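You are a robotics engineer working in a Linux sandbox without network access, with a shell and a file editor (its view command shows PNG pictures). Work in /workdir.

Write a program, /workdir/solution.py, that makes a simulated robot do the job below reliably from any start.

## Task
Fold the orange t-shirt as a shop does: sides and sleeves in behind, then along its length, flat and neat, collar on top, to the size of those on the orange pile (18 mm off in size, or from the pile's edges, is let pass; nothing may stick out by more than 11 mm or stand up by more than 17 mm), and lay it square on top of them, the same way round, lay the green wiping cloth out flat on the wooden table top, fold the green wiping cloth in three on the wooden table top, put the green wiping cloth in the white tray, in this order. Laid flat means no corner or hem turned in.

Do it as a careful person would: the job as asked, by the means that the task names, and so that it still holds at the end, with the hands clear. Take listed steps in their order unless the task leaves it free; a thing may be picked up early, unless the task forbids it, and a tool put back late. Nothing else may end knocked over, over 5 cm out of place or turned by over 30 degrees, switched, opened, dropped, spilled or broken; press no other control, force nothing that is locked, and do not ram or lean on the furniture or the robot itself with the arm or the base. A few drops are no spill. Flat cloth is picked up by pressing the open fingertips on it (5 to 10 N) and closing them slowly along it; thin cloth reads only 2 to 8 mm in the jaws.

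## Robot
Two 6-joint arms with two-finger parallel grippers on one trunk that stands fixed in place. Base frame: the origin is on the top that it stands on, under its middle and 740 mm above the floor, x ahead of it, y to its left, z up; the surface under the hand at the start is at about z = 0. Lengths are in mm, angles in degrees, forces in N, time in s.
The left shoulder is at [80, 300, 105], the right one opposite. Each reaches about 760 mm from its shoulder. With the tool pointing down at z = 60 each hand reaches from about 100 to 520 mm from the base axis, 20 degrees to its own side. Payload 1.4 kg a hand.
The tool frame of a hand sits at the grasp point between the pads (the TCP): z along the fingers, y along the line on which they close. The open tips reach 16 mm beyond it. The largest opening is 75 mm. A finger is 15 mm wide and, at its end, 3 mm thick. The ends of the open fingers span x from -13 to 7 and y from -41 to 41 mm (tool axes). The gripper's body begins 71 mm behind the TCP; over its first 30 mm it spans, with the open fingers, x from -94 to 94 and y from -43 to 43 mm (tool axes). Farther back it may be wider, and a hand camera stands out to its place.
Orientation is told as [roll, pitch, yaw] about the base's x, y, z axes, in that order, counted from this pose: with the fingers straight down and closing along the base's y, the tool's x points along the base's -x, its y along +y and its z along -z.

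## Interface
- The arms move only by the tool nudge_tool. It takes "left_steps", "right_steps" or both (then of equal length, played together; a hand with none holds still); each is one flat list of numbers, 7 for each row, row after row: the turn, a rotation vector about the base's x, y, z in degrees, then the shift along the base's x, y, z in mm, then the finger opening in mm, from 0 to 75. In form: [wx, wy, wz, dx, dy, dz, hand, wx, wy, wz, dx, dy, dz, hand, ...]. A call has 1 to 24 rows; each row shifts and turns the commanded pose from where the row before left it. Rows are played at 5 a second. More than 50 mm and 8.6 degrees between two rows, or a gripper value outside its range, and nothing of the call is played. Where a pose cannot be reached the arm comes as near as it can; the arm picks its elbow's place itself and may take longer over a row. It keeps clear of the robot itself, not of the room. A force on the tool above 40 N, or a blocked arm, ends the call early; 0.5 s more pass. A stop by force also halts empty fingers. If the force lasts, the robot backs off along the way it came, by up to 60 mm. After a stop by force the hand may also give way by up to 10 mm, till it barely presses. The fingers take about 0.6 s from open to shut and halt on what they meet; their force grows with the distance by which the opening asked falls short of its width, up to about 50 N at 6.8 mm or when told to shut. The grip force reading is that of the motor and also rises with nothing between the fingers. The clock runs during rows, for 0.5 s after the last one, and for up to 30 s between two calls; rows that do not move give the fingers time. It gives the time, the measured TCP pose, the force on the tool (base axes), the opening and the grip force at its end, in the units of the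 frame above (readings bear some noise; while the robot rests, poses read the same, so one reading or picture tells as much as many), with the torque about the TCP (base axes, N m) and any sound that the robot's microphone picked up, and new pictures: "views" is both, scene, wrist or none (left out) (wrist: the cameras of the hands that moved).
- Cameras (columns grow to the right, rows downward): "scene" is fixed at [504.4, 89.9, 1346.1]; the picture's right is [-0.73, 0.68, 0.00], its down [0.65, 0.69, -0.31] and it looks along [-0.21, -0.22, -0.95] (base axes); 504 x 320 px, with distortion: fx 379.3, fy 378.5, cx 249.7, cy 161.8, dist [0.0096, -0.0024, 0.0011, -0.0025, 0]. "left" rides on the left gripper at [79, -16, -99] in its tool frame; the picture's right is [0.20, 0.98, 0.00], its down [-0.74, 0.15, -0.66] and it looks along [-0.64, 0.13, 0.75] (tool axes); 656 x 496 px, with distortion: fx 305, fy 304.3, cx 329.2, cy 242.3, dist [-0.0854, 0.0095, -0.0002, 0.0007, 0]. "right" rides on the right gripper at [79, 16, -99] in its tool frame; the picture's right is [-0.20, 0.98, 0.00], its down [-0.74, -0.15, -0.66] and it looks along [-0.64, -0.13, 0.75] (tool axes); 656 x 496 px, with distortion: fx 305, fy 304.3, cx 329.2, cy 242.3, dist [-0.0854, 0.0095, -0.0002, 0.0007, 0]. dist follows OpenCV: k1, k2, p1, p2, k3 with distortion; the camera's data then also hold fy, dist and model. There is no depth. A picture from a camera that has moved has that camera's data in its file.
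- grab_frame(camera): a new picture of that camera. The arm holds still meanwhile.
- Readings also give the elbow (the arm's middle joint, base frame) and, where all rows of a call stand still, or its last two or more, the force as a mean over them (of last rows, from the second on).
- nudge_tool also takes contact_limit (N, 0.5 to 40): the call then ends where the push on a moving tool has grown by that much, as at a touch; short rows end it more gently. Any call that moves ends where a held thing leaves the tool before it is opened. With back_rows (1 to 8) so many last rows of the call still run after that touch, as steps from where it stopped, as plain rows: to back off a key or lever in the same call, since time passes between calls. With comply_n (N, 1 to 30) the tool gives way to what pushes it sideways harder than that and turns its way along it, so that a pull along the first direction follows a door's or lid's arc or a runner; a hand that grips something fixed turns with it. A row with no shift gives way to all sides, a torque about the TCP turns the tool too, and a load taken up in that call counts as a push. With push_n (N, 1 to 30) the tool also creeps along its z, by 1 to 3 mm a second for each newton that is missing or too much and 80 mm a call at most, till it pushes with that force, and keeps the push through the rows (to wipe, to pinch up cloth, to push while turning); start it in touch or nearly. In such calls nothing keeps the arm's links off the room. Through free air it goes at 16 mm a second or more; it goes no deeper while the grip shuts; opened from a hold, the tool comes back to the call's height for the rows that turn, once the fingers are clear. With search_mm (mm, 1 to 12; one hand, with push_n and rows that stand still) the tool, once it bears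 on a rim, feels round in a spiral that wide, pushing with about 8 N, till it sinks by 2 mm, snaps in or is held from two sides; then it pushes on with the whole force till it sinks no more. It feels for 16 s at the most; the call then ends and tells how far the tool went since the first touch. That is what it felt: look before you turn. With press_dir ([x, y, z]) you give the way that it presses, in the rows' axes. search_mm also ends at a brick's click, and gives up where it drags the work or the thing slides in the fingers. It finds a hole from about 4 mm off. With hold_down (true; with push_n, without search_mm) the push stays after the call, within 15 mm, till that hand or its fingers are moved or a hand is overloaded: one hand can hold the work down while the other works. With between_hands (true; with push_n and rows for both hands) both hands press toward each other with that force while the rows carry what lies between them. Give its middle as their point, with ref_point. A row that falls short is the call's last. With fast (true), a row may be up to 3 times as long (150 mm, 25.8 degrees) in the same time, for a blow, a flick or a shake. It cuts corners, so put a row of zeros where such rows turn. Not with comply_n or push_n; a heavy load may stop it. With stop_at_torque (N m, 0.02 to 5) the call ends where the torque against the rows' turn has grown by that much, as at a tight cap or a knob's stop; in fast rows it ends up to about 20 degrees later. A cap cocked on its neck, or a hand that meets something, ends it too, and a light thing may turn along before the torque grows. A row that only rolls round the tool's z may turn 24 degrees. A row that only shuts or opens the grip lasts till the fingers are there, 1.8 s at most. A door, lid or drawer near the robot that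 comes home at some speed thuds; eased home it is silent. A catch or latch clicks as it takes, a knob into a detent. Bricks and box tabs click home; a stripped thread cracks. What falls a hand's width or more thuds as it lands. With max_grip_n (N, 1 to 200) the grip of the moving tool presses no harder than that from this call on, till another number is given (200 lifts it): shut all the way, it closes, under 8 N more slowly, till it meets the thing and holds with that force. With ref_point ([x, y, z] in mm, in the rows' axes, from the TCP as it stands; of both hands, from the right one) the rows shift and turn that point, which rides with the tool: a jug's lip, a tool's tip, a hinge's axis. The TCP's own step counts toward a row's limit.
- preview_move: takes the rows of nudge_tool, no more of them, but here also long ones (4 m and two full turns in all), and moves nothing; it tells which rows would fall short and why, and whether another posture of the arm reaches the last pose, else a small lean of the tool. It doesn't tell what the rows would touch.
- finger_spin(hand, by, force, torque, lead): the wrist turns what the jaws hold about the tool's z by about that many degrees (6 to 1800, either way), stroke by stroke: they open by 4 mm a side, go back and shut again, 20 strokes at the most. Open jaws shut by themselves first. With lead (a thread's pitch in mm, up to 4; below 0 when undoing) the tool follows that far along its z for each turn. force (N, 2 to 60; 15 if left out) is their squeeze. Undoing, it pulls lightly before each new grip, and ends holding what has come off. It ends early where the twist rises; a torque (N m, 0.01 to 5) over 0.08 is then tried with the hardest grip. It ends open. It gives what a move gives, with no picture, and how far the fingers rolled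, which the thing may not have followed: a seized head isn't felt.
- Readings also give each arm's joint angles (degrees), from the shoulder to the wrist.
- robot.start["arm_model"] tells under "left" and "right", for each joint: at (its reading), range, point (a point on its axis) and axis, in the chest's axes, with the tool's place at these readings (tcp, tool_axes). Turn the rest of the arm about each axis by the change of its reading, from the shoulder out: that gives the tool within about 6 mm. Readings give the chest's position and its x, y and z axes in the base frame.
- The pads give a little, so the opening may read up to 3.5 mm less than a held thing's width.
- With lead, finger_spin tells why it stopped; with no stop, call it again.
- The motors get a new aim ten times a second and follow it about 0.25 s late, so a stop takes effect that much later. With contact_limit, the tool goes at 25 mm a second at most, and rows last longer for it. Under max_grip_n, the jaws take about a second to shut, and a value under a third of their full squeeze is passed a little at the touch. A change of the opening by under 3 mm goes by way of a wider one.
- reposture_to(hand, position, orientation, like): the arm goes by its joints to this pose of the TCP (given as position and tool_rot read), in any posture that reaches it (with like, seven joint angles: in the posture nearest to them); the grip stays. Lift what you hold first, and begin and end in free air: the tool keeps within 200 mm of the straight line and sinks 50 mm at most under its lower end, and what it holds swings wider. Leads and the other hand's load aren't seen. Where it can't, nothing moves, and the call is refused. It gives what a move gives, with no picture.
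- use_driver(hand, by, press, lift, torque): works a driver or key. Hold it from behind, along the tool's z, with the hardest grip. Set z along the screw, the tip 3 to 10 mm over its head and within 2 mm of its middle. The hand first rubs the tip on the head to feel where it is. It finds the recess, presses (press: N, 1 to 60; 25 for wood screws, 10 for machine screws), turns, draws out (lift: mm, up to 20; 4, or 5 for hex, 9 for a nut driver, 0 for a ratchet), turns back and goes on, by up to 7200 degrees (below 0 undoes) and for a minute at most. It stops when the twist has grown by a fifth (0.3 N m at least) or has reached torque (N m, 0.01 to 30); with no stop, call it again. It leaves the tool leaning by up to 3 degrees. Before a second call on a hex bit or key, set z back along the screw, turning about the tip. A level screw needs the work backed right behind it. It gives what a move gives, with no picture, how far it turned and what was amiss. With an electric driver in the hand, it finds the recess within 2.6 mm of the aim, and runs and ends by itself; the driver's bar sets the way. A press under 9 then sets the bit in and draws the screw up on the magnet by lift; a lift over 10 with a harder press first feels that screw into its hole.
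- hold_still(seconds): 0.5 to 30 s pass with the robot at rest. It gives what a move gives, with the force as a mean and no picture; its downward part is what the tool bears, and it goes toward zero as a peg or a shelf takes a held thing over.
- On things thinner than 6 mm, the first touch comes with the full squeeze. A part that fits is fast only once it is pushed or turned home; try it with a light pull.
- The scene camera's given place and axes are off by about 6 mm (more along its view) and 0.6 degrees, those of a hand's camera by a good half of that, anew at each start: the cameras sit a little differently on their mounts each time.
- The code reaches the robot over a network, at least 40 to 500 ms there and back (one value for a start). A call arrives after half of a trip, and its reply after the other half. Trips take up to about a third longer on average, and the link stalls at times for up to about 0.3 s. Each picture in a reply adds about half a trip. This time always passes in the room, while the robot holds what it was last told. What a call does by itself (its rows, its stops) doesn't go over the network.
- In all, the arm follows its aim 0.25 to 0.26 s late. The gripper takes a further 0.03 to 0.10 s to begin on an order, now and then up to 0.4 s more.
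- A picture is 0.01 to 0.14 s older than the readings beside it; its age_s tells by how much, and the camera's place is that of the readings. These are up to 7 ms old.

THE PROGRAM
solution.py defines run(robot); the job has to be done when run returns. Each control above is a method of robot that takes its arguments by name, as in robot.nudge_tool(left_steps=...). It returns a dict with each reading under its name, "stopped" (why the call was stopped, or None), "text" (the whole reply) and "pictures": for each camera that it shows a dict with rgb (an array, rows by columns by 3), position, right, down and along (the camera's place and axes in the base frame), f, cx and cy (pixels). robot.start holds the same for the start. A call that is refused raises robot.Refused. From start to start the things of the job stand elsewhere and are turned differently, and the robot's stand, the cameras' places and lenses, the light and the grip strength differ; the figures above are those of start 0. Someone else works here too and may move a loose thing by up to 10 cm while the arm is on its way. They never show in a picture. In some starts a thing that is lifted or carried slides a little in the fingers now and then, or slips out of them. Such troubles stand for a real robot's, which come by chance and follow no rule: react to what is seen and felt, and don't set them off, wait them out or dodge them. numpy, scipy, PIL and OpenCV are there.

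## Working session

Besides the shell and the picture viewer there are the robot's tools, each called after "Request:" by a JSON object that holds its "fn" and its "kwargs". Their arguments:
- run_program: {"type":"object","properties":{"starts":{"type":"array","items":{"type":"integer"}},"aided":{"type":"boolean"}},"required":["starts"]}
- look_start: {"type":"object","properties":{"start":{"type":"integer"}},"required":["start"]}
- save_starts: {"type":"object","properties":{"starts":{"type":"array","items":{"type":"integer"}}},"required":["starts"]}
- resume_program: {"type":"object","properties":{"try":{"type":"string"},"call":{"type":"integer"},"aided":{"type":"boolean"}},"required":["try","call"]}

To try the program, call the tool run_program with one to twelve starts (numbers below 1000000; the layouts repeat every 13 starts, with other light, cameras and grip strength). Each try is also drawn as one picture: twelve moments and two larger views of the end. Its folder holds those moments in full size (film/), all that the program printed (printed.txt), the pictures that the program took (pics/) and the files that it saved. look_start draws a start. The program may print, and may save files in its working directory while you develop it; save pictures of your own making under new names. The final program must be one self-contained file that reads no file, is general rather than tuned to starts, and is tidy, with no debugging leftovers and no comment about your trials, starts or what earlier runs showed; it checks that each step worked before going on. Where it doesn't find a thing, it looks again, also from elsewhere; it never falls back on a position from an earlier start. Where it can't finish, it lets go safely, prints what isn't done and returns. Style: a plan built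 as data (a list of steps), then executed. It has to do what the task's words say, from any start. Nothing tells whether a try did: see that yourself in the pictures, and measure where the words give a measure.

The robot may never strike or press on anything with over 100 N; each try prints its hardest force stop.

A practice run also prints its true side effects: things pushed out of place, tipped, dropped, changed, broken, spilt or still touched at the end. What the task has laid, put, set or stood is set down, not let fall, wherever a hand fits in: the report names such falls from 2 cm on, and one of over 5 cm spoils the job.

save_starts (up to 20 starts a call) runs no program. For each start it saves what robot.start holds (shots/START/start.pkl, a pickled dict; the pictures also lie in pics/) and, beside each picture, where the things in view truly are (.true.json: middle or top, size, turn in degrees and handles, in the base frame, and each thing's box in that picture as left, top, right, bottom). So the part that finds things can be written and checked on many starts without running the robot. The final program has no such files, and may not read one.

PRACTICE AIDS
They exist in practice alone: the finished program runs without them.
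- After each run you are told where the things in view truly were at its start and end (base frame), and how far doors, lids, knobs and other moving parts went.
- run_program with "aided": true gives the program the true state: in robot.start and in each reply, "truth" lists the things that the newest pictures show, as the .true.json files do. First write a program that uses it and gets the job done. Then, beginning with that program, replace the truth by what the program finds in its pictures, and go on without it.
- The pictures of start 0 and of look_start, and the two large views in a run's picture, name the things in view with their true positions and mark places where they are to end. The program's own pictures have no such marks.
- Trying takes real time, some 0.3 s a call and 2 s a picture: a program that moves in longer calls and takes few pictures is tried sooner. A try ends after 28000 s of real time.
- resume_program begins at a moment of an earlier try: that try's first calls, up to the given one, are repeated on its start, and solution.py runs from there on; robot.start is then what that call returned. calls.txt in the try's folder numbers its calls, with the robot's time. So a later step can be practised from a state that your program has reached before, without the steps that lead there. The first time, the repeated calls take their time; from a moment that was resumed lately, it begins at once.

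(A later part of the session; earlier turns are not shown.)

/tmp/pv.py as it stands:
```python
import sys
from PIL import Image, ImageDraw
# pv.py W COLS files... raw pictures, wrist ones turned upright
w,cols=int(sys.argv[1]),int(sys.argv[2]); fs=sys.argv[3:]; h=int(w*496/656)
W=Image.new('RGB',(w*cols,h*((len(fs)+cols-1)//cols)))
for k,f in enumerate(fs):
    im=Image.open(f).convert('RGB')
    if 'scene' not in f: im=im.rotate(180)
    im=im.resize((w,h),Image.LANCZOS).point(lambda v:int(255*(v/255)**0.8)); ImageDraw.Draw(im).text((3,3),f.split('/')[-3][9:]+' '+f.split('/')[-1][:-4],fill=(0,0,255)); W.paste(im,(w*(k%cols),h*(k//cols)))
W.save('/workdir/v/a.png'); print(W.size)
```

```bash
cd /workdir && python3 /tmp/gl.py 024 0 1 2 3 4 5 6 7 8 9 10 11; cat src/f_shirt.py
```

```text
0 [.28] L10 t131 t395 + w370 <.53> +k w205 [.98] L73 + w162 [.88] L93 + w183 [.87] L110 + w184 [.9] L130 + w174 [.91] L146 + w179 [.91] L162 + w200 [.99] L178 + w181 [.9] L194 + w197 [.91] L210 + w191 [.91] L226 t380 t349 t413 + w373 <.6> +k w306 <.88> +k w201 [.78] L307 + w187 [.89] L323 + w201 [.85] L339 + w180 [.92] L355 +

1 [.29] L10 t407 + w395 <.58> +k w227 [.89] L52 - w198 [.99] FOLD72 [.33] TOW93 [.33] TRAY97 |ENDok| [.16] L138 t352 t323 t330 + w334 <.5> mr +k w193 [.51] L216 t371 t380 + w385 <.59> +k w228 [.87] L271 + w183 [.98] L286 - w202 [.97] L302 + w199 [.89] L318 - w193 [.95] L334 + w197 [.93] L350 - w218 [.99] L367

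2 [.27] L10 t402 + w379 <.59> + w197 [.99] L53 - !stopped in row 9 w170 [.23] L71 t132 t340 t377 + w371 <.68> !reach [.69] L136 mr + w293 <.84> !reach [.85] L166 + w315 <.93> !reach [.98] L189 mr + w302 <.85> !reach [.87] L219 + w300 <.93> !reach [.98] L241 + w289 <.85> !reach [.86] L263 + w295 <.84> !reach [.9] L286 + w299 <.76> !reach [.84] L309 + w296 <.86> !reach [.87] L331 + w307 <.86> !reach [.87] L354 t373 t327 t342 + w336 <.73> !reach

3 [.23] L10 t326 t376 + w365 <.39> mr mr mr mr !shut [.43] L84 t381 t411 t371 t347 + w350 <.53> +k w378 <.34> !twist [.38] L174 t383 t358 t408 + w381 <.58> +k w334 <.78> !reach [.78] L245 + w313 <.83> !reach [.87] L265 ml ml ml ml !shut [.83] L299 ml + w303 <.83> !reach [.85] L327 +

4 [.27] L10 t338 t457 ml ml ml + w387 <.62> + w222 [1] L85 - w202 [.99] FOLD100 [.37] L121 t344 t430 ml ml + w375 <.52> + w224 [.96] L190 - w222 [.99] FOLD206 [.35] L227 t234 t396 + w381 <.57> + !right hand out o w197 [.3] L292 t405 + w378 <.55> + w156 [.7] L334 + w211 [1] L351 -

5 [.27] L10 t366 t399 + w385 <.44> +k w341 <.95> +k w229 [.97] L80 ml - w204 [.99] FOLD103 [.34] L123 t238 t411 + w376 <.35> !twist [.36] L172 t421 + w387 <.47> +k w352 <.44> +k w378 <.34> !twist [.36] L238 t398 + w378 <.46> +k w335 <.37> !twist [.39] L287 t381 t405 + w376 <.56> +k w344 <.74> !reach [.76] L345

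6 [.3] L10 t343 t414 ml + w398 <.56> mr +k w204 [.27] L91 t402 + w374 <.6> +k w335 <.93> +k w219 [.85] L151 + w218 [.91] L168 + w210 [.93] L184 - w198 [.99] L200 + w206 [.92] L216 - w202 [.97] FOLD231 [.35] TOW250 [.35] TRAY254 |ENDok| [.21] L291 t313 t385 + w383 <.61> +k w321 <.85> !reach [.88] L350 + w334 <.86>

7 [.28] L10 t351 t355 t338 + w361 <.61> mr +k w211 [.85] L85 mlr - w211 [1] FOLD109 [.36] TOW129 [.36] TRAY133 [.37] L175 !arms [.37] L180 !arms [.37] L185 !arms [.37] L190 !arms [.37] L195 !arms [.37] L200 !arms [.37] L205 !arms [.37] L210 !arms [.37] L215 !arms [.37] L220 !arms [.37] L225 !arms [.37] L230 !arms [.37] L235 !arms [.37] L240 !arms [.37] L245 !arms [.37] L250 !arms [.37] L255 !arms [.37] L260 !arms |END| [.18] L273 t306 t367 ml + w375 <.44> +k w187 [.47] L336 t347 t348 t383 + w374 <.6> +k w326 <.85> +k w226 [.73] L418 mr mr

8 [.27] L10 t400 + w383 <.67> !reach [.68] L42 + w263 [.89] L58 + w305 <.9> !reach [.98] L80 + w319 <.91> !reach [.98] L102 + w315 <.94> !reach [.98] L124 + w332 <.91> !reach [.97] L151 + w317 <.91> !reach [.98] L173 + w317 <.84> !reach [.85] L195 + w314 <.9> !reach [.97] L217 + w314 <.87> !reach [.88] L239 t390 ml + w378 <.34> !twist [.36] L279 mr t214 t311 t406 + w381 <.59> + w325 <.85> !reach [.86] L367 + w312 <.99> +

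9 [.27] L10 t409 + w378 <.53> +k w212 [.72] L52 + w193 [.92] L68 - w177 [1] FOLD83 [.37] TOW103 [.37] TRAY107 ml |ENDok| [.18] L150 t346 t350 t374 + w371 <.42> !reach [.44] L208 t391 ml + w374 <.44> +k w182 [.5] L259 + w163 [.89] L276 + w199 [.91] L292 - w175 [.79] L307 + w177 [.74] L323 t390 + w378 <.46>

10 [.3] L10 t351 t435 ml + w397 <.58> + w319 <.88> !reach [.9] L74 mr + w340 <.93> !reach [.97] L106 + w342 <.87> !reach [.87] L128 + w353 <.93> + w225 [.66] L162 t365 t443 ml ml ml ml !shut [.48] L218 ml + w378 <.6> + w305 <.85> !reach [.91] L264 + w348 <.78> !reach [.78] L287 + w338 <.75> !reach [.75] L309 t375 mr t419 + w390 <.53> + w327 <.79> !reach [.78] L373 + w339

11 [.3] L10 t403 ml + w379 <.56> +k !arms w211 [.26] L60 t289 t412 + w396 <.45> +k w225 [.47] L114 t364 mr t399 + w381 <.52> mr +k w297 <.8> +k w207 [.58] L198 + w113 [.76] L213 + w193 [.9] L229 - w220 [.97] L245 + w225 [.92] L262 + w219 [.99] L278 - w212 [.98] FOLD293 [.35] TOW314 [.35] TRAY318 |ENDok| [.15] L360



# --------------------------------------------------------------- the shirt

PILE_OUTLINE = ((122, 88), (100, 96), (50, 103), (-10, 107), (-75, 108), (-102, 98), (-120, 84))
PILE_TOP, PACKET_THICKNESS = 41.0, 24.0
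STRIP_Z, PACKET_Z = 7.0, 10.0
HALF_WIDTH = 97.0
CUFF = Touch(outside=12, thickness=3, scoop=10)
SHOULDER = Touch(outside=10, thickness=6, scoop=15, force=5)
PACKET = Touch(outside=12, thickness=14, scoop=28, lead=2, least=4.2)


class Job:
    """What is known so far about the things on the table."""

    def __init__(self):
        self.pile = Block("orange", PILE_OUTLINE, 6.0, 33.0)
        self.shirt_at = self.axis = self.green_at = self.tray = None
        self.stacked, self.smoothings, self.lays = False, 0, []

    @property
    def mat(self):
        """Where the green cloth is laid out: slanting to the left as far as the pile leaves room for the left hand."""
        heading = np.interp(self.pile.pose[1], (90, 160), (3, 12))
        return Frame([285, -278] + 165 * along(heading), heading)


def find_shirt(rig, job, level):
    """The shirt's patch on the table map; the pile is found along with it."""
    pile = job.pile

    def shirt_in(picture):
        eye = picture.position
        above = eye[:2] + (TABLE.points().reshape(-1, 2) - eye[:2]) * (eye[2] - pile.level) / (eye[2] - level)
        clear = pile.pose is None or pile.distance(above, eye, pile.pose).reshape(TABLE.shape) > 5
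        found = picture.patches("orange", level, 100000 if job.shirt_at is None else 30000, clear)
        near = [patch for patch in found if job.shirt_at is None or np.linalg.norm(patch.centre - job.shirt_at) < 200]
        return near[0] if near else None

    def pile_in(picture):
        inside = picture.mapped(picture.score["orange"] > 0, pile.level) & (shirt.field > 12)
        before = pile.pose
        if pile.search(inside, picture.mapped(picture.wood, pile.level) & ~inside, np.arange(-42, 43, 3)) < 0.25:
            pile.pose = before
            return None
        align(pile, [Sighting(picture, "orange")])
        return pile

    shirt = seek(rig, shirt_in, "the shirt")
    job.shirt_at = shirt.centre
    rig.obstacles[seek(rig, pile_in, "the pile")] = PILE_TOP
    return shirt


def find_axis(rig, job, sign):
    """The shirt, and its axis: from its symmetry while it is spread, later from its folded left edge if that has moved."""
    shirt = find_shirt(rig, job, CLOTH_Z)
    axis, misfit = shirt_frame(shirt) if sign > 0 else (job.axis, 0)
    if sign < 0:
        top = axis.local(shirt.outline)[:, 0].min()
        offset, slope = fit_line([(u, side_of(shirt, axis, top + u, 1) - HALF_WIDTH - 4) for u in np.linspace(70, 440, 12)])
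        if max(abs(top), abs(offset), abs(offset + 480 * slope)) > 22:
            axis = Frame(axis.place(top, offset), axis.heading + math.degrees(slope))
    if job.axis is None or misfit < 3.5 and (sign < 0 or cuff_of(shirt, axis, sign)):
        job.axis = axis
    return shirt, job.axis


def side_is_in(rig, job, sign):
    shirt, axis = find_axis(rig, job, sign)
    log("side", sign, axis.origin, round(axis.heading, 1), profile(shirt, axis))  #dev
    return (axis.local(shirt.outline)[:, 1] * sign).max() < HALF_WIDTH + 26


def fold_edge(rig, line, sign):
    """Offset and slope of a side fold's edge from its line, outward; None if the arm hides too much of it."""
    picture = rig.look("scene")
    local = line.local(picture.on_level(picture.edge_pixels("orange")[0], STRIP_Z)) * [1, sign]
    local = local[(local[:, 0] > 60) & (local[:, 0] < 470) & (np.abs(local[:, 1] - 8) < 38)]
    if len(local) < 18 or np.ptp(local[:, 0]) < 160:
        return None
    offset, slope = fit_line(local)
    return offset + 2, slope


def fold_side(rig, job, sign, drop):
    """Takes a sleeve by its cuff, or else what sticks out most, and lays it over in a low arc, which draws the side along."""
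    (shirt, axis), side, short = find_axis(rig, job, sign), "right", 18.0
    cuff, normal = cuff_of(shirt, axis, sign), axis.heading + 90 * sign
    edge = np.mean(cuff, axis=0) if cuff else shirt.outermost(normal)
    if cuff:
        normal = heading_of(cuff[1] - cuff[0]) + 90 * sign
    grip = Grip(edge, normal, 28, wrap(normal + 90, 180), CUFF)
    pinch(rig, shirt, {side: grip})

    line = Frame(axis.place(0, sign * HALF_WIDTH), axis.heading)
    u, v = line.local(grip.jaws)
    start, z = grip.pose.tip[:2], grip.pose.tip[2]
    end, inward = rig.offsets.to_arm(side, line.place(u, -sign * max(sign * v - short, 20))), -sign * line.axes[1]
    heading = wrap(2 * line.heading - grip.heading)

    def pose(xy, height, share=1.0):
        tool = tool_axes(grip.heading + wrap(heading - grip.heading) * share, 0, sign * 25 * min(1, 1.5 * share))
        return rig.tilted(side, xy, z + height, tool, 0)

    carry(rig, {side: [pose(start + (end - start) * ease(t), 10 + (drop - 3) * t + 0.38 * abs(v) * math.sin(math.pi * t), ease(t))
                       for t in np.linspace(0.1, 1, 10)]})
    for gain in (0.8, 1.0):
        edge = fold_edge(rig, line, sign)
        log("fold edge", edge)  #dev
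        if edge is None:
            end = end + inward * short * (gain < 1)
            break
        offset, slope = edge
        end = end + inward * np.clip(2 * gain * (offset + slope * u), -4, 45) - line.axes[0] * np.clip(1.6 * slope * abs(v), -20, 20)
        carry(rig, {side: [pose(end, drop + 7 * (gain < 1))]}, speed=80)
    rig.move({side: [pose(end, drop)]}, speed=80)
    let_go(rig, {side: heading - 90 * sign}, 20, 55)


def find_strip(rig, job):
    """The shirt with both sides in, its length and its width. The job's axis then runs from its collar to its hem."""
    strip = find_shirt(rig, job, STRIP_Z)
    frame, length, width = box_frame(strip, job.axis.heading)
    check(length > 420 and width < 2 * HALF_WIDTH + 45, "the shirt does not lie in a strip")
    job.axis = Frame(frame.place(-length / 2, 0), frame.heading)
    return strip, length, width


def strip_reach(rig, axis, length, width):
    """How near a strip's shoulder lies to the right arm, and how far its hem from the left one."""
    return (np.linalg.norm(axis.place(42, -width / 2 + 10) - rig.arms["right"].base[:2]),
            np.linalg.norm(axis.place(length - 45, width / 2 - 10) - rig.arms["left"].base[:2]))


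def strip_in_reach(rig, job):
    strip, length, width = find_strip(rig, job)
    near, far = strip_reach(rig, job.axis, length, width)
    log("strip", job.axis.origin, round(job.axis.heading, 1), round(length), round(width), "near", round(near), "far", round(far), profile(strip, job.axis))  #dev
    return near > 187 and far < 690


def swing_strip(rig, job):
    """Slides the hem end of the strip to the left, as far as the pile lets it, till both hands reach both of its ends."""
    _, length, width = find_strip(rig, job)
    pivot, pile = job.axis.place(0.15 * length, 0), job.pile
    for heading in np.arange(0, 24.0):
        goal = Frame(pivot - 0.15 * length * along(heading), heading)
        while strip_reach(rig, goal, length, width)[0] < 208:
            goal = Frame(goal.place(3, 0), heading)
        edge = np.array([goal.place(u, width / 2) for u in np.linspace(0, length, 12)])
        if pile.distance(edge, at_height(pile.pose, 1000), pile.pose).min() < 45 or strip_reach(rig, goal, length, width)[1] < 645:
            break
    start, end = (frame.place(0.75 * length, width / 2 - 25) for frame in (job.axis, goal))
    heading, way = rig.arms["right"].outward((start + end) / 2), end - start + 11 * unit(end - start)
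    slide(rig, "right", [(start + way * t, heading + (goal.heading - job.axis.heading) * t) for t in np.linspace(0, 1, 6)], 120)
    job.shirt_at = goal.place(length / 2, 0)


def hem_ahead(rig, side, frame, u, v):
    """How far beyond u a hand's camera sees the hem, by that hand's own readings; None if it does not see it."""
    sighting = sight(rig, side, "orange")
    local = (frame.local(sighting.cast(STRIP_Z)[0] - sighting.shift) - [u, v]) * [1, HANDED[side]]
    near = local[(np.abs(local[:, 0]) < 38) & (local[:, 1] > -70) & (local[:, 1] < 8), 0]
    return float(np.median(near)) if len(near) >= 25 else None


def fold_length(rig, job, spin=75.0, bite=20, beyond=-2.0, back=30, wider=4.0, release=(30, 30)):
    """Both hands take the shoulders and lay them on the hem."""
    strip, length, _ = find_strip(rig, job)
    frame = job.axis
    grips = {side: CornerGrip(strip, frame, 0, side, back, bite, SHOULDER._replace(lead=2.0 * (side == "left"))) for side in SIDES}
    for grip in grips.values():
        grip.view, grip.within = np.zeros(2), 260.0
    pinch(rig, strip, grips)
    local = {side: frame.local(grip.jaws) for side, grip in grips.items()}
    middle = (side_of(strip, frame, length - 40, 1) - side_of(strip, frame, length - 40, -1)) / 2
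    log("jaws", local, middle)  #dev
    hems = {side: rig.offsets.to_arm(side, frame.place(length, middle / 2 + local[side][1] + sign * wider)) for side, sign in HANDED.items()}

    def pose(side, t, lower=0.0):
        start, end = grips[side].pose.tip, hems[side] + (beyond - local[side][0]) * frame.axes[0]
        z = start[2] + 10 + 16 * t + 80 * max(math.sin(math.pi * t), 0) ** 0.7 - lower
        lean = 30 * min(1, 4 * t) * (1 if side == "right" else min(1, 2.5 * (1 - t) * (not lower)))
        tool = held_tool(side, frame.heading, HANDED[side] * spin * min(1, 2 * t), lean)
        return rig.tilted(side, start[:2] + (end - start[:2]) * ease(t), z, tool, 0)

    carry(rig, {side: [pose(side, t) for t in np.linspace(0, 0.74, 11)[1:]] + [pose(side, 0.83, 22)] * 2 for side in SIDES}, speed=190)
    seen = {side: hem_ahead(rig, side, frame, *frame.local(hems[side])) for side in SIDES}
    log("hem", seen)  #dev
    known = [gap for gap in seen.values() if gap is not None] or [0.0]
    for side, gap in seen.items():
        hems[side] += (np.mean(known) if gap is None else (2 * gap + np.mean(known)) / 3) * frame.axes[0]
    carry(rig, {side: [pose(side, 0.95, 4), pose(side, 1)] for side in SIDES}, speed=120)
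    settle(rig, {side: pose(side, 1) for side in SIDES}, frame.heading)
    let_go(rig, {"left": frame.heading, "right": frame.heading - 45}, *release)
    [wrist(rig, s, "landed") for s in SIDES]  #dev
    job.shirt_at = frame.place(0.75 * length, 0)


def find_packet(rig, job):
    """The shirt folded in half, its middle with the heading from fold to collar, its length and its width."""
    packet = find_shirt(rig, job, PACKET_Z).hull()
    frame, length, width = box_frame(packet, job.axis.heading)
    log("packet", frame.origin, round(frame.heading, 1), round(length), round(width), round(packet.area / length / width, 2))  #dev
    check(abs(length - job.pile.length) < 45 and abs(width - job.pile.width) < 40, "the shirt is not folded to the pile's size")
    return packet, frame, length, width


def is_halved(rig, job):
    return bool(find_packet(rig, job))


def is_turned(rig, job):
    return abs(wrap(find_packet(rig, job)[1].heading - 190)) < 28


def turn_round(rig, job, inside=28, final=384.0):
    """Presses on the packet's fold and tows it through a half circle, so that its collar end comes to face the robot."""
    (_, frame, length, _), radius = find_packet(rig, job), 170.0
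    first = 180 + wrap(frame.heading - 90) + 90
    axle, goal = frame.place(inside + radius - length / 2, 0), np.array([378.0, min(-205.0, job.pile.pose[1] - 340)])
    course = heading_of(goal - axle) % 360
    if first > 240 or np.linalg.norm(goal - axle) < 60:
        course = first
    stations = [(axle, a) for a in np.linspace(first, course, 3)]
    stations += [(axle + (goal - axle) * t, course) for t in np.linspace(0.2, 1, 5)]
    stations += [(goal, a) for a in np.linspace(course, final, 14)[1:]]
    try:
        slide(rig, "right", [(centre + radius * along(a), a - 268) for centre, a in stations], 200)
    finally:
        hand = rig.read("right")
        job.axis = Frame(hand.tip[:2], heading_of(hand.tool[:, 1]) - 10)
        job.shirt_at = job.axis.place(90, 0)


def stack(rig, job, skews=(20, -45), back=40, depth=28, drag=26, drop=14, tension=6, release=(30, 25), pats=0, touch=PACKET):
    """Both hands lift the packet by its shoulders and hem, and draw it out on the pile."""
    packet, frame, length, width = find_packet(rig, job)
    frame = Frame(frame.origin, frame.heading + 180)
    berth = Berth(job.pile, PILE_TOP, PILE_TOP + PACKET_THICKNESS / 2, (-14, 0))
    berth.survey(rig, -81, {"left": 100, "right": -75})
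    grips = {side: CornerGrip(packet, frame, -length / 2, side, back, depth / math.cos(math.radians(skew)), touch, skew)
             for side, skew in zip(SIDES, skews)}
    pinch(rig, packet, grips, False)
    tools = {side: turn(UP, -frame.heading) @ grip.pose.tool for side, grip in grips.items()}
    hand_over(rig, grips, frame, length, berth, drag, drop, tools, tension)
    let_go(rig, {side: grip.normal - frame.heading + job.pile.frame.heading for side, grip in grips.items()}, *release)
    job.stacked, rig.obstacles[job.pile] = True, PILE_TOP + 40
    rig.park({"right": -40})
    snap(rig, "stacked")  #dev
    if pats:
        inspect_pile(rig, job)  #dev
        rig.obstacles[job.pile] = PILE_TOP + 20
        rig.park({"right": -40})
        for spots in ([(u, v) for v in (84, -84) for u in (-90, -45, 0)], [(u, v) for v in (-80, 80) for u in (50, 100)], [(104, v) for v in (40, 0, -40)]):
            pat(rig, "left", [berth.pose(rig, "left", u, v, 8, tool_axes(0)).shifted(0, 18) for u, v in spots], pats)
            snap(rig, "patted")  #dev
        rig.obstacles[job.pile] = PILE_TOP + 40
    inspect_pile(rig, job)  #dev


def is_stacked(rig, job):
    """Whether the shirt was laid on the pile, and nothing orange lies beside that."""
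    if not job.stacked:
        return False
    pile = Block("orange", PILE_OUTLINE, 6.0, PILE_TOP + 0.7 * PACKET_THICKNESS)

    def spread(picture):
        found = [patch for patch in picture.patches("orange", pile.level, 3000) if np.linalg.norm(patch.centre - job.pile.pose[:2]) < 600]
        return max((pile.distance(patch.outline, picture.position, job.pile.pose).max() for patch in found), default=None)

    beyond = seek(rig, spread, "the pile")
    log("beyond the pile", round(beyond))  #dev
    return beyond < 40
```

```bash
cd /workdir && grep -h "oblong 0.33" runs/024_start{1,4,5,6,7,9,11}/log.txt; grep -n "beyond the tray" runs/024_start*/log.txt; python3 tools/tops.py 024 300 5 150,700,-560,-10 4:100,121,206,227 5:103,123 1:72,93 6:231,250 7:109,129 9:83,103 11:293,314
```

```text
oblong 0.33 30 [3.3 8.8] 12 384 251 [255.2   3.6   4.9   6.3   2.4]
oblong 0.33 30 [126.8   5.7] 10 129 258 [ 5.1 11.   9.5  8.7 19.6]
oblong 0.33 30 [126.8   5.7] 10 129 258 [ 5.1 11.   9.5  8.7 19.6]
oblong 0.33 30 [126.8   5.7] 10 129 258 [ 5.1 11.   9.5  8.7 19.6]
oblong 0.33 30 [-65.7  39.7] 9 130 258 [ 4.6 10.5 10.2 11.  19.3]
oblong 0.33 30 [-65.7  39.7] 9 130 258 [ 4.6 10.5 10.2 11.  19.3]
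oblong 0.33 30 [16.9 30.1] 11 380 246 [258.6   1.2  11.4   1.6   2.6]
oblong 0.33 30 [134.5  39. ] 15 138 269 [ 3.7 22.3 11.1 14.6 30.8]
oblong 0.33 30 [11.9 11.1] 11 380 245 [260.6   2.2   5.    4.9   2.7]
oblong 0.33 30 [130.2  12.5] 22 155 246 [32.9  1.1 35.6 13.5 53.1]
oblong 0.33 30 [15.7  1.6] 10 378 248 [254.1   0.7   7.1  10.9   2.5]
oblong 0.33 30 [137.4  -1.7] 17 140 250 [14.7  3.5 11.6  4.6 31.8]
oblong 0.33 30 [-2.8 14.8] 14 374 248 [248.7   1.3   9.2   9.6   5.8]
oblong 0.33 30 [119.3  15.7] 16 133 252 [ 7.6  5.1  5.1  2.9 17.2]
oblong 0.33 30 [119.3  15.7] 16 133 252 [ 7.6  5.1  5.1  2.9 17.2]
oblong 0.33 30 [119.3  15.7] 16 133 252 [ 7.6  5.1  5.1  2.9 17.2]
oblong 0.33 30 [-65.  52.] 15 132 250 [ 7.6  3.2  4.   2.7 15.1]
oblong 0.33 30 [-65.  52.] 15 132 250 [ 7.6  3.2  4.   2.7 15.1]
oblong 0.33 30 [ 1.  -0.5] 14 379 244 [261.3   3.4   3.2   0.7   1.6]
oblong 0.33 30 [129.6  12.4] 12 129 254 [ 3.4  6.9  7.  10.7 17.1]
oblong 0.33 30 [129.6  12.4] 12 129 254 [ 3.4  6.9  7.  10.7 17.1]
oblong 0.33 30 [129.6  12.4] 12 129 254 [ 3.4  6.9  7.  10.7 17.1]
oblong 0.33 30 [-58.9  40.1] 10 132 253 [ 5.7  6.3  7.  10.1 19.9]
oblong 0.33 30 [-58.9  40.1] 10 132 253 [ 5.7  6.3  7.  10.1 19.9]
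oblong 0.33 30 [-52.2 440.7] 29 240 157 [256.1  90.4  79.5 113.3  85.5]
oblong 0.33 30 [-52.2 440.7] 29 240 157 [256.1  90.4  79.5 113.3  85.5]
oblong 0.33 30 [-52.2 440.7] 29 240 157 [256.1  90.4  79.5 113.3  85.5]
oblong 0.33 30 [-52.2 440.7] 29 240 157 [256.1  90.4  79.5 113.3  85.5]
oblong 0.33 30 [17.8 -5.2] 3 381 248 [255.9   1.2   5.5   7.2   1.4]
oblong 0.33 30 [132.7 -21.7] 17 141 260 [11.  13.   8.7  7.  22. ]
oblong 0.33 30 [132.7 -21.7] 17 141 260 [11.  13.   8.7  7.  22. ]
oblong 0.33 30 [132.7 -21.7] 17 141 260 [11.  13.   8.7  7.  22. ]
oblong 0.33 30 [-63.   43.1] 6 141 258 [11.8 11.4  8.   6.3 21.4]
oblong 0.33 30 [-63.   43.1] 6 141 258 [11.8 11.4  8.   6.3 21.4]
oblong 0.33 30 [  0.5 -17.1] 8 380 249 [254.6   1.5  12.9   7.2   2.6]
oblong 0.33 30 [129.8 -20.8] 8 129 252 [ 3.9  5.  -0.8 -1.2  7.6]
oblong 0.33 30 [129.8 -20.8] 8 129 252 [ 3.9  5.  -0.8 -1.2  7.6]
oblong 0.33 30 [129.8 -20.8] 8 129 252 [ 3.9  5.  -0.8 -1.2  7.6]
oblong 0.33 30 [-70.9  34.9] 6 127 252 [ 4.2  4.5 -3.6 -0.9  3.4]
oblong 0.33 30 [-70.9  34.9] 6 127 252 [ 4.2  4.5 -3.6 -0.9  3.4]
runs/024_start1/log.txt:133:beyond the tray -8 [258.9 206.5   0.8] [1.03, 0.95]
runs/024_start11/log.txt:400:beyond the tray -9 [284.9 217.7   0.1] [1.01, 1.01]
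runs/024_start6/log.txt:326:beyond the tray -6 [252.1 278.7   0.1] [0.69, 0.82]
runs/024_start9/log.txt:153:beyond the tray 4 [245.4 231.9  -0.8] [1.12, 1.11]
(1500, 1196)
```

View /workdir/v/a.png

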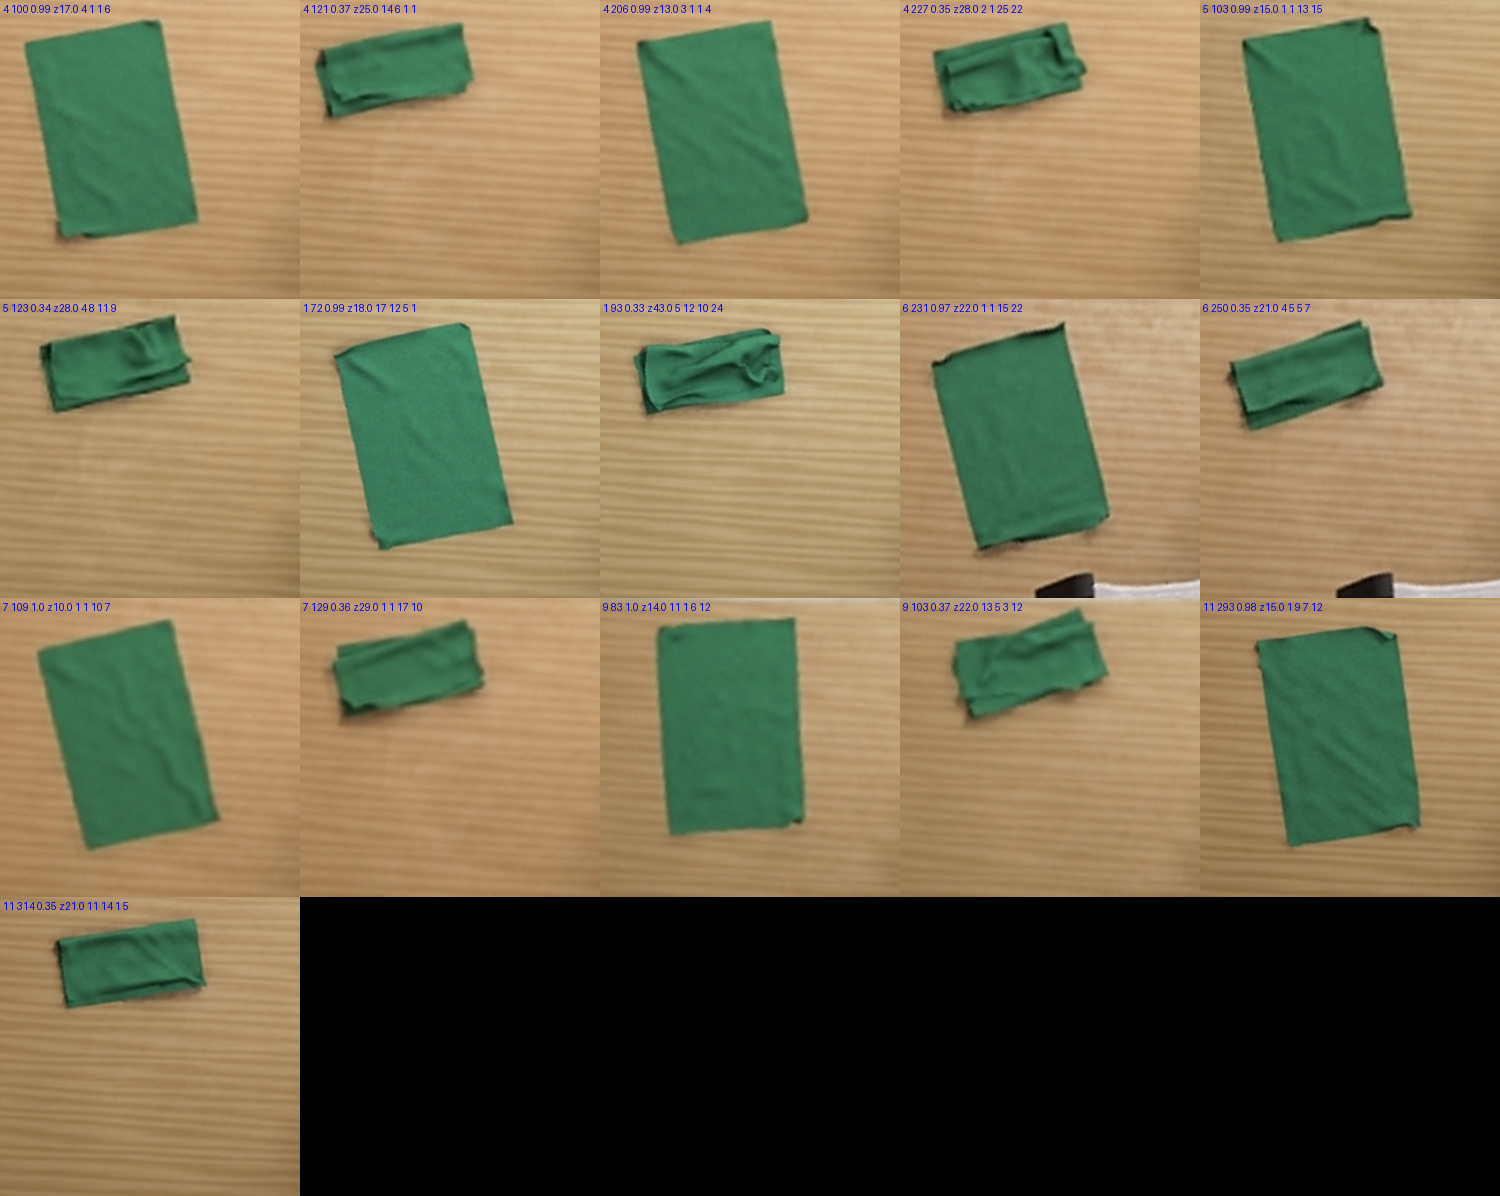

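```bash
cd /workdir && ls runs/024_start{1,6,7,9,11}/w_*tray* ; python3 tools/tops.py 024 250 6 60,480,20,440 1:120-138 6:275-291 7:160-175 9:135-150 11:345-360; cp v/a.png v/b.png; python3 /tmp/pv.py 400 5 runs/024_start{1,6,7,9,11}/w_*tray*
```

```text
runs/024_start1/w_125_tray.png
runs/024_start11/w_347_tray.png
runs/024_start6/w_279_tray.png
runs/024_start7/w_158_tray.png
runs/024_start9/w_138_tray.png
(1500, 750)
(2000, 302)
```

View /workdir/v/a.png

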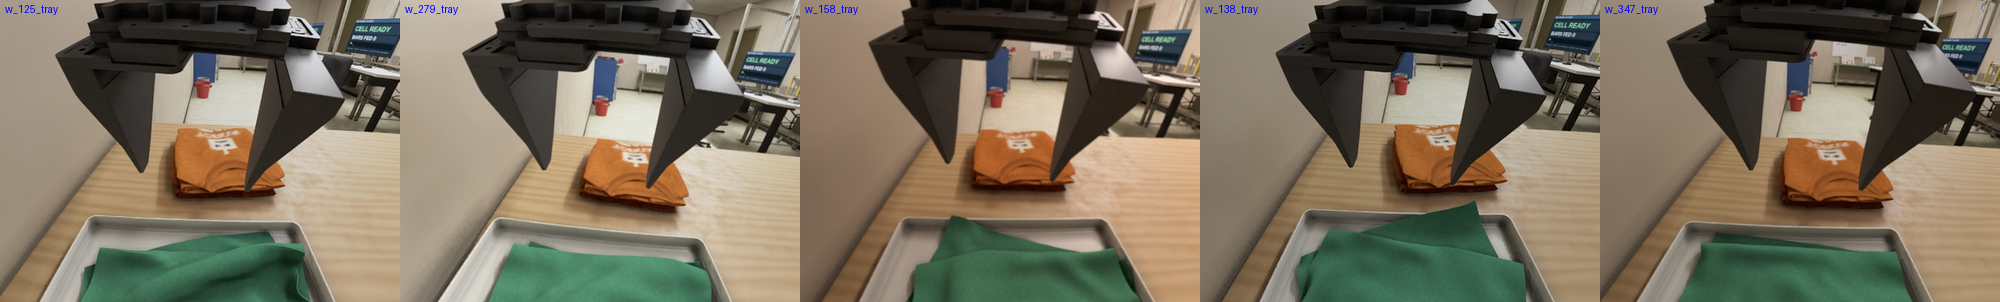

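View /workdir/v/b.png

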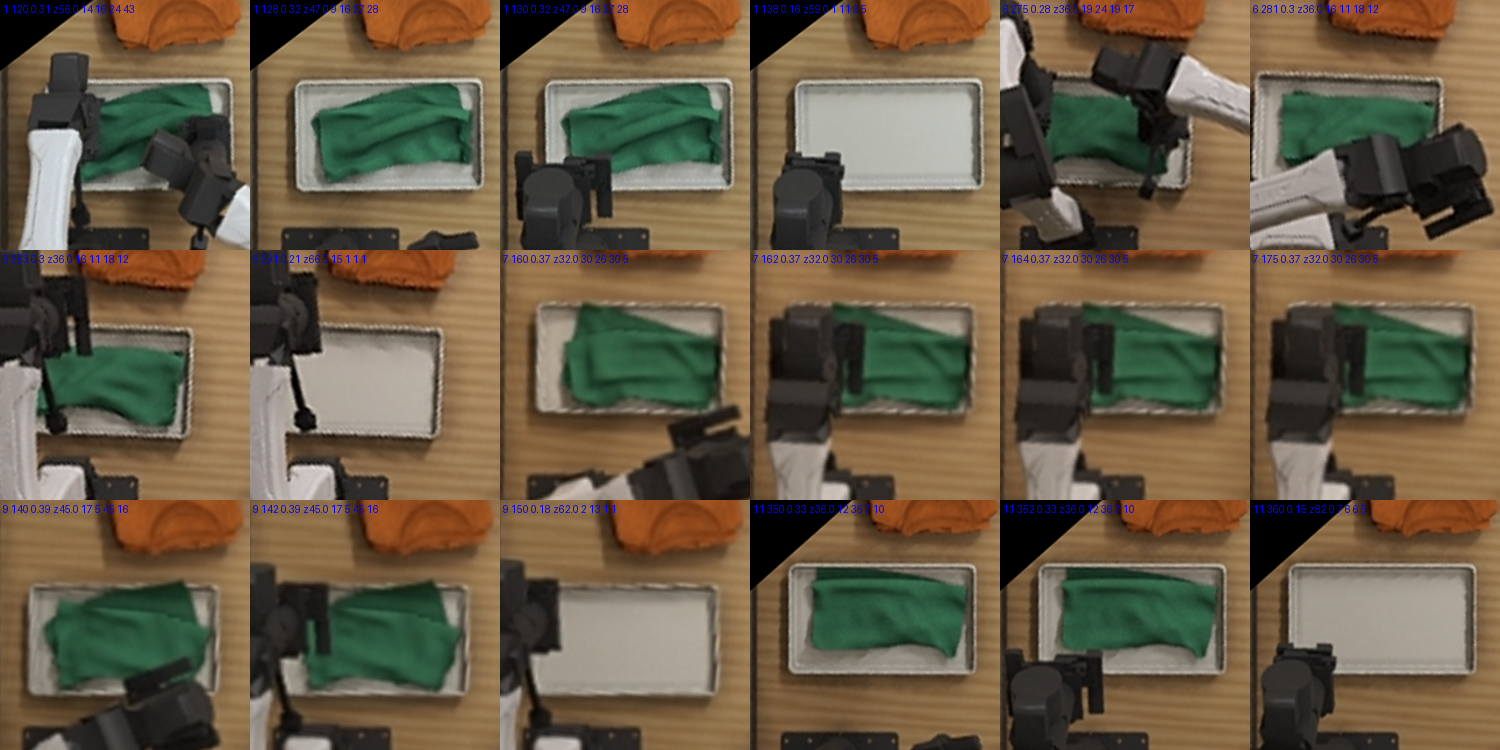

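```bash
cd /workdir && cat /tmp/an/crown4.py; cat /tmp/pk.py; grep -n -B4 "corner is out of reach" runs/024_start{8,10,6,5,3}/log.txt | grep -E "next|TRUTH" | cut -c1-250 | head -30; cat src/a_kin.py | sed -n 1,165p
```

```text
src=open('/tmp/an/crown.py').read().split("if __name__")[0].replace('wd>355','wd>0'); exec(src)
log=lambda *a:None
cells=[]
for c in crowns(sys.argv[1],[int(a) for a in sys.argv[2:]]):
    pic,_,_=c['get'](c['n']); cloth=green_in(pic); held=c['held']; line=Frame(held,-68)
    G_=Grid((230,730),(-560,-60),3.2)
    g=G_.draw(pic,pic.rgb[...,1].astype(np.float32),3,cv2.INTER_CUBIC); m=G_.draw(pic,pic.score['green'],3)>0
    med=np.median(g[m]); im=Image.fromarray(np.clip((g/med-1)*400+128,0,255).astype(np.uint8)).convert('RGB'); D=ImageDraw.Draw(im)
    D.text((3,3),f"{c['s']} {c['n']} {cloth.area/CLOTH_AREA:.2f}",fill=(255,0,0))
    try:
        t=free_corner(pic,cloth,line); (x,y),(x2,y2)=G_.to_cells(np.array([t.xy,t.xy+40*along(t.normal)])); D.ellipse([x-5,y-5,x+5,y+5],outline=(0,0,255)); D.line([x,y,x2,y2],fill=(0,0,255))
    except Setback: pass
    cells.append(im)
w,h=cells[0].size; cols=12; W=Image.new('RGB',(w*cols,h*(-(-len(cells)//cols))))
for k,im in enumerate(cells): W.paste(im,(w*(k%cols),h*(k//cols)))
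W.save('/workdir/v/a.png'); print(W.size)
import pickle,sys,glob,re
from PIL import Image
def pics(run,s):
    d=f'/workdir/runs/{run}_start{s}'; L=pickle.load(open(d+'/log.pkl','rb'))
    fs=sorted(glob.glob(d+'/pics/*.png')); g=[e for e in L if e['name']=='grab_frame']
    return d,L,{e['n']:(e,fs[3+k]) for k,e in enumerate(g) if 3+k<len(fs)}
if __name__=='__main__':
    out=[]
    for s in (0,4,7,11):
        d,L,P=pics('019',s); t=open(d+'/log.txt').read()
        n=int(re.search(r'(\d+) survey',t).group(1))
        out+=[P[n+1][1],P[n+2][1]]
    print(out)
    W=Image.new('RGB',(480*4,363*2))
    for k,f in enumerate(out): W.paste(Image.open(f).rotate(180).resize((480,363)),(480*(k%4),363*(k//4)))
    W.save('/workdir/v/a.png')
runs/024_start8/log.txt-34-TRUTH 37 69.6 {'centre': [550.0, -263.0, 4.0], 'top_z': 27.0, 'own_corners': [[406.0, -89.0, 9.0], [469.0, -171.0, 1.0], [711.0, -435.0, -2.0], [502.0, -338.0, 2.0]], 'lies_open': 0.67}
runs/024_start8/log.txt-35-next [506.4 -94.3] 0.62 [ 667.4 -443.2]
runs/024_start8/log.txt-83-TRUTH 75 130.4 {'centre': [496.0, -251.0, 3.0], 'top_z': 28.0, 'own_corners': [[321.0, -109.0, 11.0], [498.0, -59.0, 13.0], [685.0, -386.0, 6.0], [444.0, -472.0, 1.0]], 'lies_open': 0.9}
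runs/024_start8/log.txt-84-next [505.4 -96.7] 0.77 [ 633.8 -371. ]
runs/024_start8/log.txt-110-TRUTH 97 164.7 {'centre': [490.0, -260.0, 3.0], 'top_z': 28.0, 'own_corners': [[504.0, -77.0, 28.0], [322.0, -113.0, 1.0], [428.0, -483.0, 1.0], [669.0, -400.0, 8.0]], 'lies_open': 0.91}
runs/024_start8/log.txt-111-next [506. -98.] 0.79 [ 639.2 -385.2]
runs/024_start8/log.txt-137-TRUTH 119 198.6 {'centre': [483.0, -264.0, 3.0], 'top_z': 31.0, 'own_corners': [[312.0, -131.0, 20.0], [508.0, -59.0, 18.0], [668.0, -403.0, 8.0], [429.0, -486.0, 1.0]], 'lies_open': 0.94}
runs/024_start8/log.txt-138-next [505.1 -97.6] 0.82 [ 637.4 -381.2]
runs/024_start8/log.txt-168-TRUTH 145 237.2 {'centre': [498.0, -268.0, 3.0], 'top_z': 29.0, 'own_corners': [[504.0, -80.0, 29.0], [316.0, -141.0, 1.0], [460.0, -496.0, 1.0], [684.0, -392.0, 20.0]], 'lies_open': 0.91}
runs/024_start8/log.txt-169-next [506.6 -97.8] 0.8 [ 650.2 -397.1]
runs/024_start8/log.txt-195-TRUTH 168 272.8 {'centre': [492.0, -262.0, 3.0], 'top_z': 29.0, 'own_corners': [[316.0, -131.0, 18.0], [501.0, -59.0, 14.0], [678.0, -395.0, 11.0], [448.0, -486.0, 1.0]], 'lies_open': 0.91}
runs/024_start8/log.txt-196-next [505.5 -96.8] 0.8 [ 638.5 -382.7]
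runs/024_start8/log.txt-222-TRUTH 190 307.7 {'centre': [505.0, -265.0, 3.0], 'top_z': 31.0, 'own_corners': [[505.0, -77.0, 31.0], [327.0, -132.0, 1.0], [471.0, -489.0, 1.0], [647.0, -405.0, 3.0]], 'lies_open': 0.84}
runs/024_start8/log.txt-223-next [507.7 -97.1] 0.73 [ 639.7 -381.2]
runs/024_start8/log.txt-249-TRUTH 212 342.5 {'centre': [498.0, -257.0, 3.0], 'top_z': 26.0, 'own_corners': [[330.0, -122.0, 19.0], [501.0, -59.0, 9.0], [685.0, -391.0, 12.0], [447.0, -477.0, 1.0]], 'lies_open': 0.9}
runs/024_start8/log.txt-250-next [506.4 -95.9] 0.78 [ 637.  -378.1]
runs/024_start8/log.txt-276-TRUTH 234 377.0 {'centre': [499.0, -268.0, 3.0], 'top_z': 37.0, 'own_corners': [[507.0, -85.0, 37.0], [315.0, -140.0, 1.0], [464.0, -493.0, 5.0], [644.0, -406.0, 3.0]], 'lies_open': 0.87}
runs/024_start8/log.txt-277-next [506.5 -95.8] 0.76 [ 637.9 -378.7]
runs/024_start8/log.txt-414-TRUTH 362 593.0 {'centre': [490.0, -266.0, 3.0], 'top_z': 31.0, 'own_corners': [[455.0, -485.0, 1.0], [646.0, -384.0, 30.0], [506.0, -71.0, 31.0], [344.0, -156.0, 13.0]], 'lies_open': 0.85}
runs/024_start8/log.txt-415-next [506.7 -97.1] 0.75 [ 643.  -388.2]
runs/024_start10/log.txt-67-TRUTH 69 115.5 {'centre': [487.0, -269.0, 3.0], 'top_z': 24.0, 'own_corners': [[671.0, -385.0, 15.0], [502.0, -473.0, 1.0], [292.0, -159.0, 1.0], [510.0, -79.0, 14.0]], 'lies_open': 0.88}
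runs/024_start10/log.txt-68-next [508.6 -98.5] 0.83 [ 637.  -383.1]
runs/024_start10/log.txt-103-TRUTH 100 161.2 {'centre': [503.0, -290.0, 3.0], 'top_z': 22.0, 'own_corners': [[481.0, -515.0, 1.0], [705.0, -397.0, 10.0], [500.0, -74.0, 13.0], [312.0, -180.0, 1.0]], 'lies_open': 0.93}
runs/024_start10/log.txt-104-next [ 506.4 -101.3] 0.88 [ 649.2 -405.5]
runs/024_start10/log.txt-130-TRUTH 123 195.9 {'centre': [509.0, -282.0, 2.0], 'top_z': 26.0, 'own_corners': [[656.0, -422.0, 11.0], [476.0, -508.0, 1.0], [321.0, -154.0, 6.0], [504.0, -82.0, 11.0]], 'lies_open': 0.87}
runs/024_start10/log.txt-131-next [508.5 -98.3] 0.81 [ 651.3 -400.6]
runs/024_start10/log.txt-288-TRUTH 259 414.8 {'centre': [489.0, -257.0, 3.0], 'top_z': 28.0, 'own_corners': [[484.0, -485.0, 9.0], [643.0, -365.0, 3.0], [514.0, -34.0, 16.0], [329.0, -164.0, 9.0]], 'lies_open': 0.85}
runs/024_start10/log.txt-289-next [ 506.7 -101.9] 0.77 [ 635.9 -371.3]
runs/024_start10/log.txt-317-TRUTH 282 449.7 {'centre': [511.0, -273.0, 4.0], 'top_z': 35.0, 'own_corners': [[671.0, -420.0, 15.0], [499.0, -478.0, 2.0], [358.0, -129.0, 1.0], [509.0, -102.0, 26.0]], 'lies_open': 0.78}
runs/024_start10/log.txt-318-next [509.2 -98.2] 0.71 [ 654.4 -406.4]
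import copy
import math
from functools import partial
from typing import Callable, NamedTuple

import cv2
import numpy as np
from scipy import ndimage, optimize, spatial
from scipy.spatial.transform import Rotation

SIDES = ("left", "right")
UP = np.array([0.0, 0.0, 1.0])


# ---------------------------------------------------------------- geometry

def unit(v):
    v = np.asarray(v, float)
    return v / max(np.linalg.norm(v), 1e-9)


def heading_of(v):
    return math.degrees(math.atan2(v[1], v[0]))


def along(heading):
    return np.array([math.cos(math.radians(heading)), math.sin(math.radians(heading))])


def wrap(angle, period=360.0):
    return (angle + period / 2) % period - period / 2


def at_height(xy, z):
    return np.array([xy[0], xy[1], z], float)


def turn(axis, degrees):
    return Rotation.from_rotvec(unit(axis) * math.radians(degrees)).as_matrix()


def turn_between(a, b):
    """Rotation vector in degrees that takes the axes a to the axes b."""
    return Rotation.from_matrix(b @ a.T).as_rotvec(degrees=True)


FINGERS_DOWN = np.diag([-1.0, 1.0, -1.0])


def tool_axes(heading, lean=0.0, roll=0.0):
    """Fingers down, closing across `heading`; the tips lean toward it, and roll toward its left."""
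    return turn(UP, heading) @ turn([1, 0, 0], roll) @ turn([0, 1, 0], -lean) @ FINGERS_DOWN


# -------------------------------------------------------------- kinematics

TIP = np.array([-3.0, 0.0, 16.0])


class Arm:
    """Closed-form model of one arm. Poses are those of the point between the fingertips."""

    JOINTS = (0, 1, 3, 4, 5, 6)
    STIFFNESS = np.array([80.0, 80.0, 80.0, 10.0, 10.0, 10.0])

    def __init__(self, side, start):
        model = start["arm_model"][side]
        points = np.array(model["point"]) + np.array(start["chest position"])
        axes = np.array(model["tool_axes"]).T
        self.mirror = np.diag([1.0, -1.0 if side == "left" else 1.0, 1.0])
        self.base = np.array([points[0][0], points[0][1], points[1][2]])
        self.offset = np.linalg.norm(points[1][:2] - points[0][:2])
        self.upper = np.linalg.norm(points[3] - points[1])
        self.fore = np.linalg.norm(points[4] - points[3])
        fore = points[4] - points[3]
        self.crook = model["at"][1] + model["at"][3] - math.degrees(math.atan2(np.hypot(*fore[:2]), fore[2]))
        wrist = points[6] + axes[:, 2] * ((points[5] - points[6]) @ axes[:, 2])
        self.link = np.linalg.norm(wrist - points[4])
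        tcp = np.array(model["tcp"]) + np.array(start["chest position"])
        self.hand = axes.T @ (tcp - wrist) * [1, 0, 1] + TIP
        self.limits = np.array([model["range"][j] for j in self.JOINTS], float)

    def frames(self, q):
        """Points on the six joint axes, the axes, the tip and the tool's axes."""
        a1, a2, a3, a4, a5, a6 = np.radians(q)
        out = np.array([math.cos(a1), math.sin(a1), 0.0])
        across = np.array([-math.sin(a1), math.cos(a1), 0.0])
        ray = lambda angle: math.sin(angle) * out + math.cos(angle) * UP
        shoulder = self.offset * out
        elbow = shoulder + self.upper * ray(a2)
        knuckle = elbow + self.fore * ray(a2 + a3 - math.radians(self.crook))
        wrist = knuckle + self.link * ray(a2 + a3 + a4)
        z = math.sin(a5) * ray(a2 + a3 + a4) + math.cos(a5) * across
        hinge = ray(a2 + a3 + a4 + math.pi / 2)
        x = math.cos(a6) * hinge + math.sin(a6) * np.cross(z, hinge)
        m = self.mirror
        tool = np.column_stack([m @ x, np.cross(m @ z, m @ x), m @ z])
        points = np.array([0 * UP, shoulder, elbow, knuckle, wrist, wrist]) @ m + self.base
        axes = np.array([UP, across, across, across, hinge, z]) @ m * m[1, 1]
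        return points, axes, points[4] + tool @ self.hand, tool

    def solve(self, tip, tool):
        """Joint angles for a pose, and the margin (degrees, or mm of stretch) that the first five joints have left."""
        m = self.mirror
        wrist = m @ (tip - tool @ self.hand - self.base)
        x, z = m @ tool[:, 0], m @ tool[:, 2]
        a1 = math.atan2(wrist[1], wrist[0])
        out = np.array([math.cos(a1), math.sin(a1), 0.0])
        across = np.array([-math.sin(a1), math.cos(a1), 0.0])
        pitch = math.atan2(z @ out, z[2]) % (2 * math.pi)
        a5 = math.acos(np.clip(z @ across, -1, 1))
        hinge = math.cos(pitch) * out - math.sin(pitch) * UP
        a6 = math.atan2(x @ np.cross(z, hinge), x @ hinge)
        r = wrist @ out - self.link * math.sin(pitch) - self.offset
        h = wrist[2] - self.link * math.cos(pitch)
        span = math.hypot(r, h)
        bend = math.acos(np.clip((span ** 2 - self.upper ** 2 - self.fore ** 2) / (2 * self.upper * self.fore), -1, 1))
        a2 = math.atan2(r, h) - math.atan2(self.fore * math.sin(bend), self.upper + self.fore * math.cos(bend))
        a3 = bend + math.radians(self.crook)
        q = np.degrees([a1, a2, a3, pitch - a2 - a3, a5, a6])
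        room = np.minimum(q - self.limits[:, 0], self.limits[:, 1] - q)
        return q, min(room[:5].min(), self.upper + self.fore - span)

    def jacobian(self, q):
        points, axes, tip, _ = self.frames(q)
        return np.vstack([np.cross(axes, tip - points).T / 1000, axes.T])

    def pushing(self, tip, tool, force):
        """The pose to command so that the soft joints, held at the given pose, push with `force`."""
        q, _ = self.solve(tip, tool)
        torque = self.jacobian(q)[:3].T @ force
        return self.frames(q + np.degrees(torque / self.STIFFNESS))[2:]

    def easy_lean(self, tip, heading, roll=0.0, least=0.0, most=90.0, margin=8.0):
        """The smallest lean from `least` on at which the pose is reached with a margin, else the best one."""
        leans = np.arange(least, most + 0.1, 2.0)
        margins = np.array([self.solve(tip, tool_axes(heading, lean, roll))[1] for lean in leans])
        return leans[np.argmax(np.minimum(margins, margin))]

    def eased(self, tip, tool, margin=6.0):
        """The tool's axes, tilted away from the shoulder no more than the arm needs to get there."""
        hand, ray, best, most = unit(tool @ self.hand), unit(tip - self.base), tool, -math.inf
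        for tilt in np.arange(0, math.degrees(math.acos(min(hand @ ray, 1))) + 1, 1.5):
            tilted = turn(np.cross(hand, ray), tilt) @ tool
            if tilt and (tip - tilted @ self.hand - self.base)[:2] @ unit(ray[:2]) < 60:
                break
            room = self.solve(tip, tilted)[1]
            if room >= margin:
                return tilted
            if room > most:
                best, most = tilted, room
        return best

    def nearest(self, tip, tool, margin=2.5):
        """The pose itself if it is within reach, else one close to it that is."""
        tool = self.eased(tip, tool, margin)
        q, room = self.solve(tip, tool)
        low, high = self.limits[:, 0] + margin, self.limits[:, 1] - margin
        if room >= margin and low[5] <= q[5] <= high[5]:
            return tip, tool
        low[2] = self.crook + 11
        return self.frames(np.clip(q, low, high))[2:]

    def outward(self, point):
        return heading_of(np.asarray(point)[:2] - self.base[:2])
```

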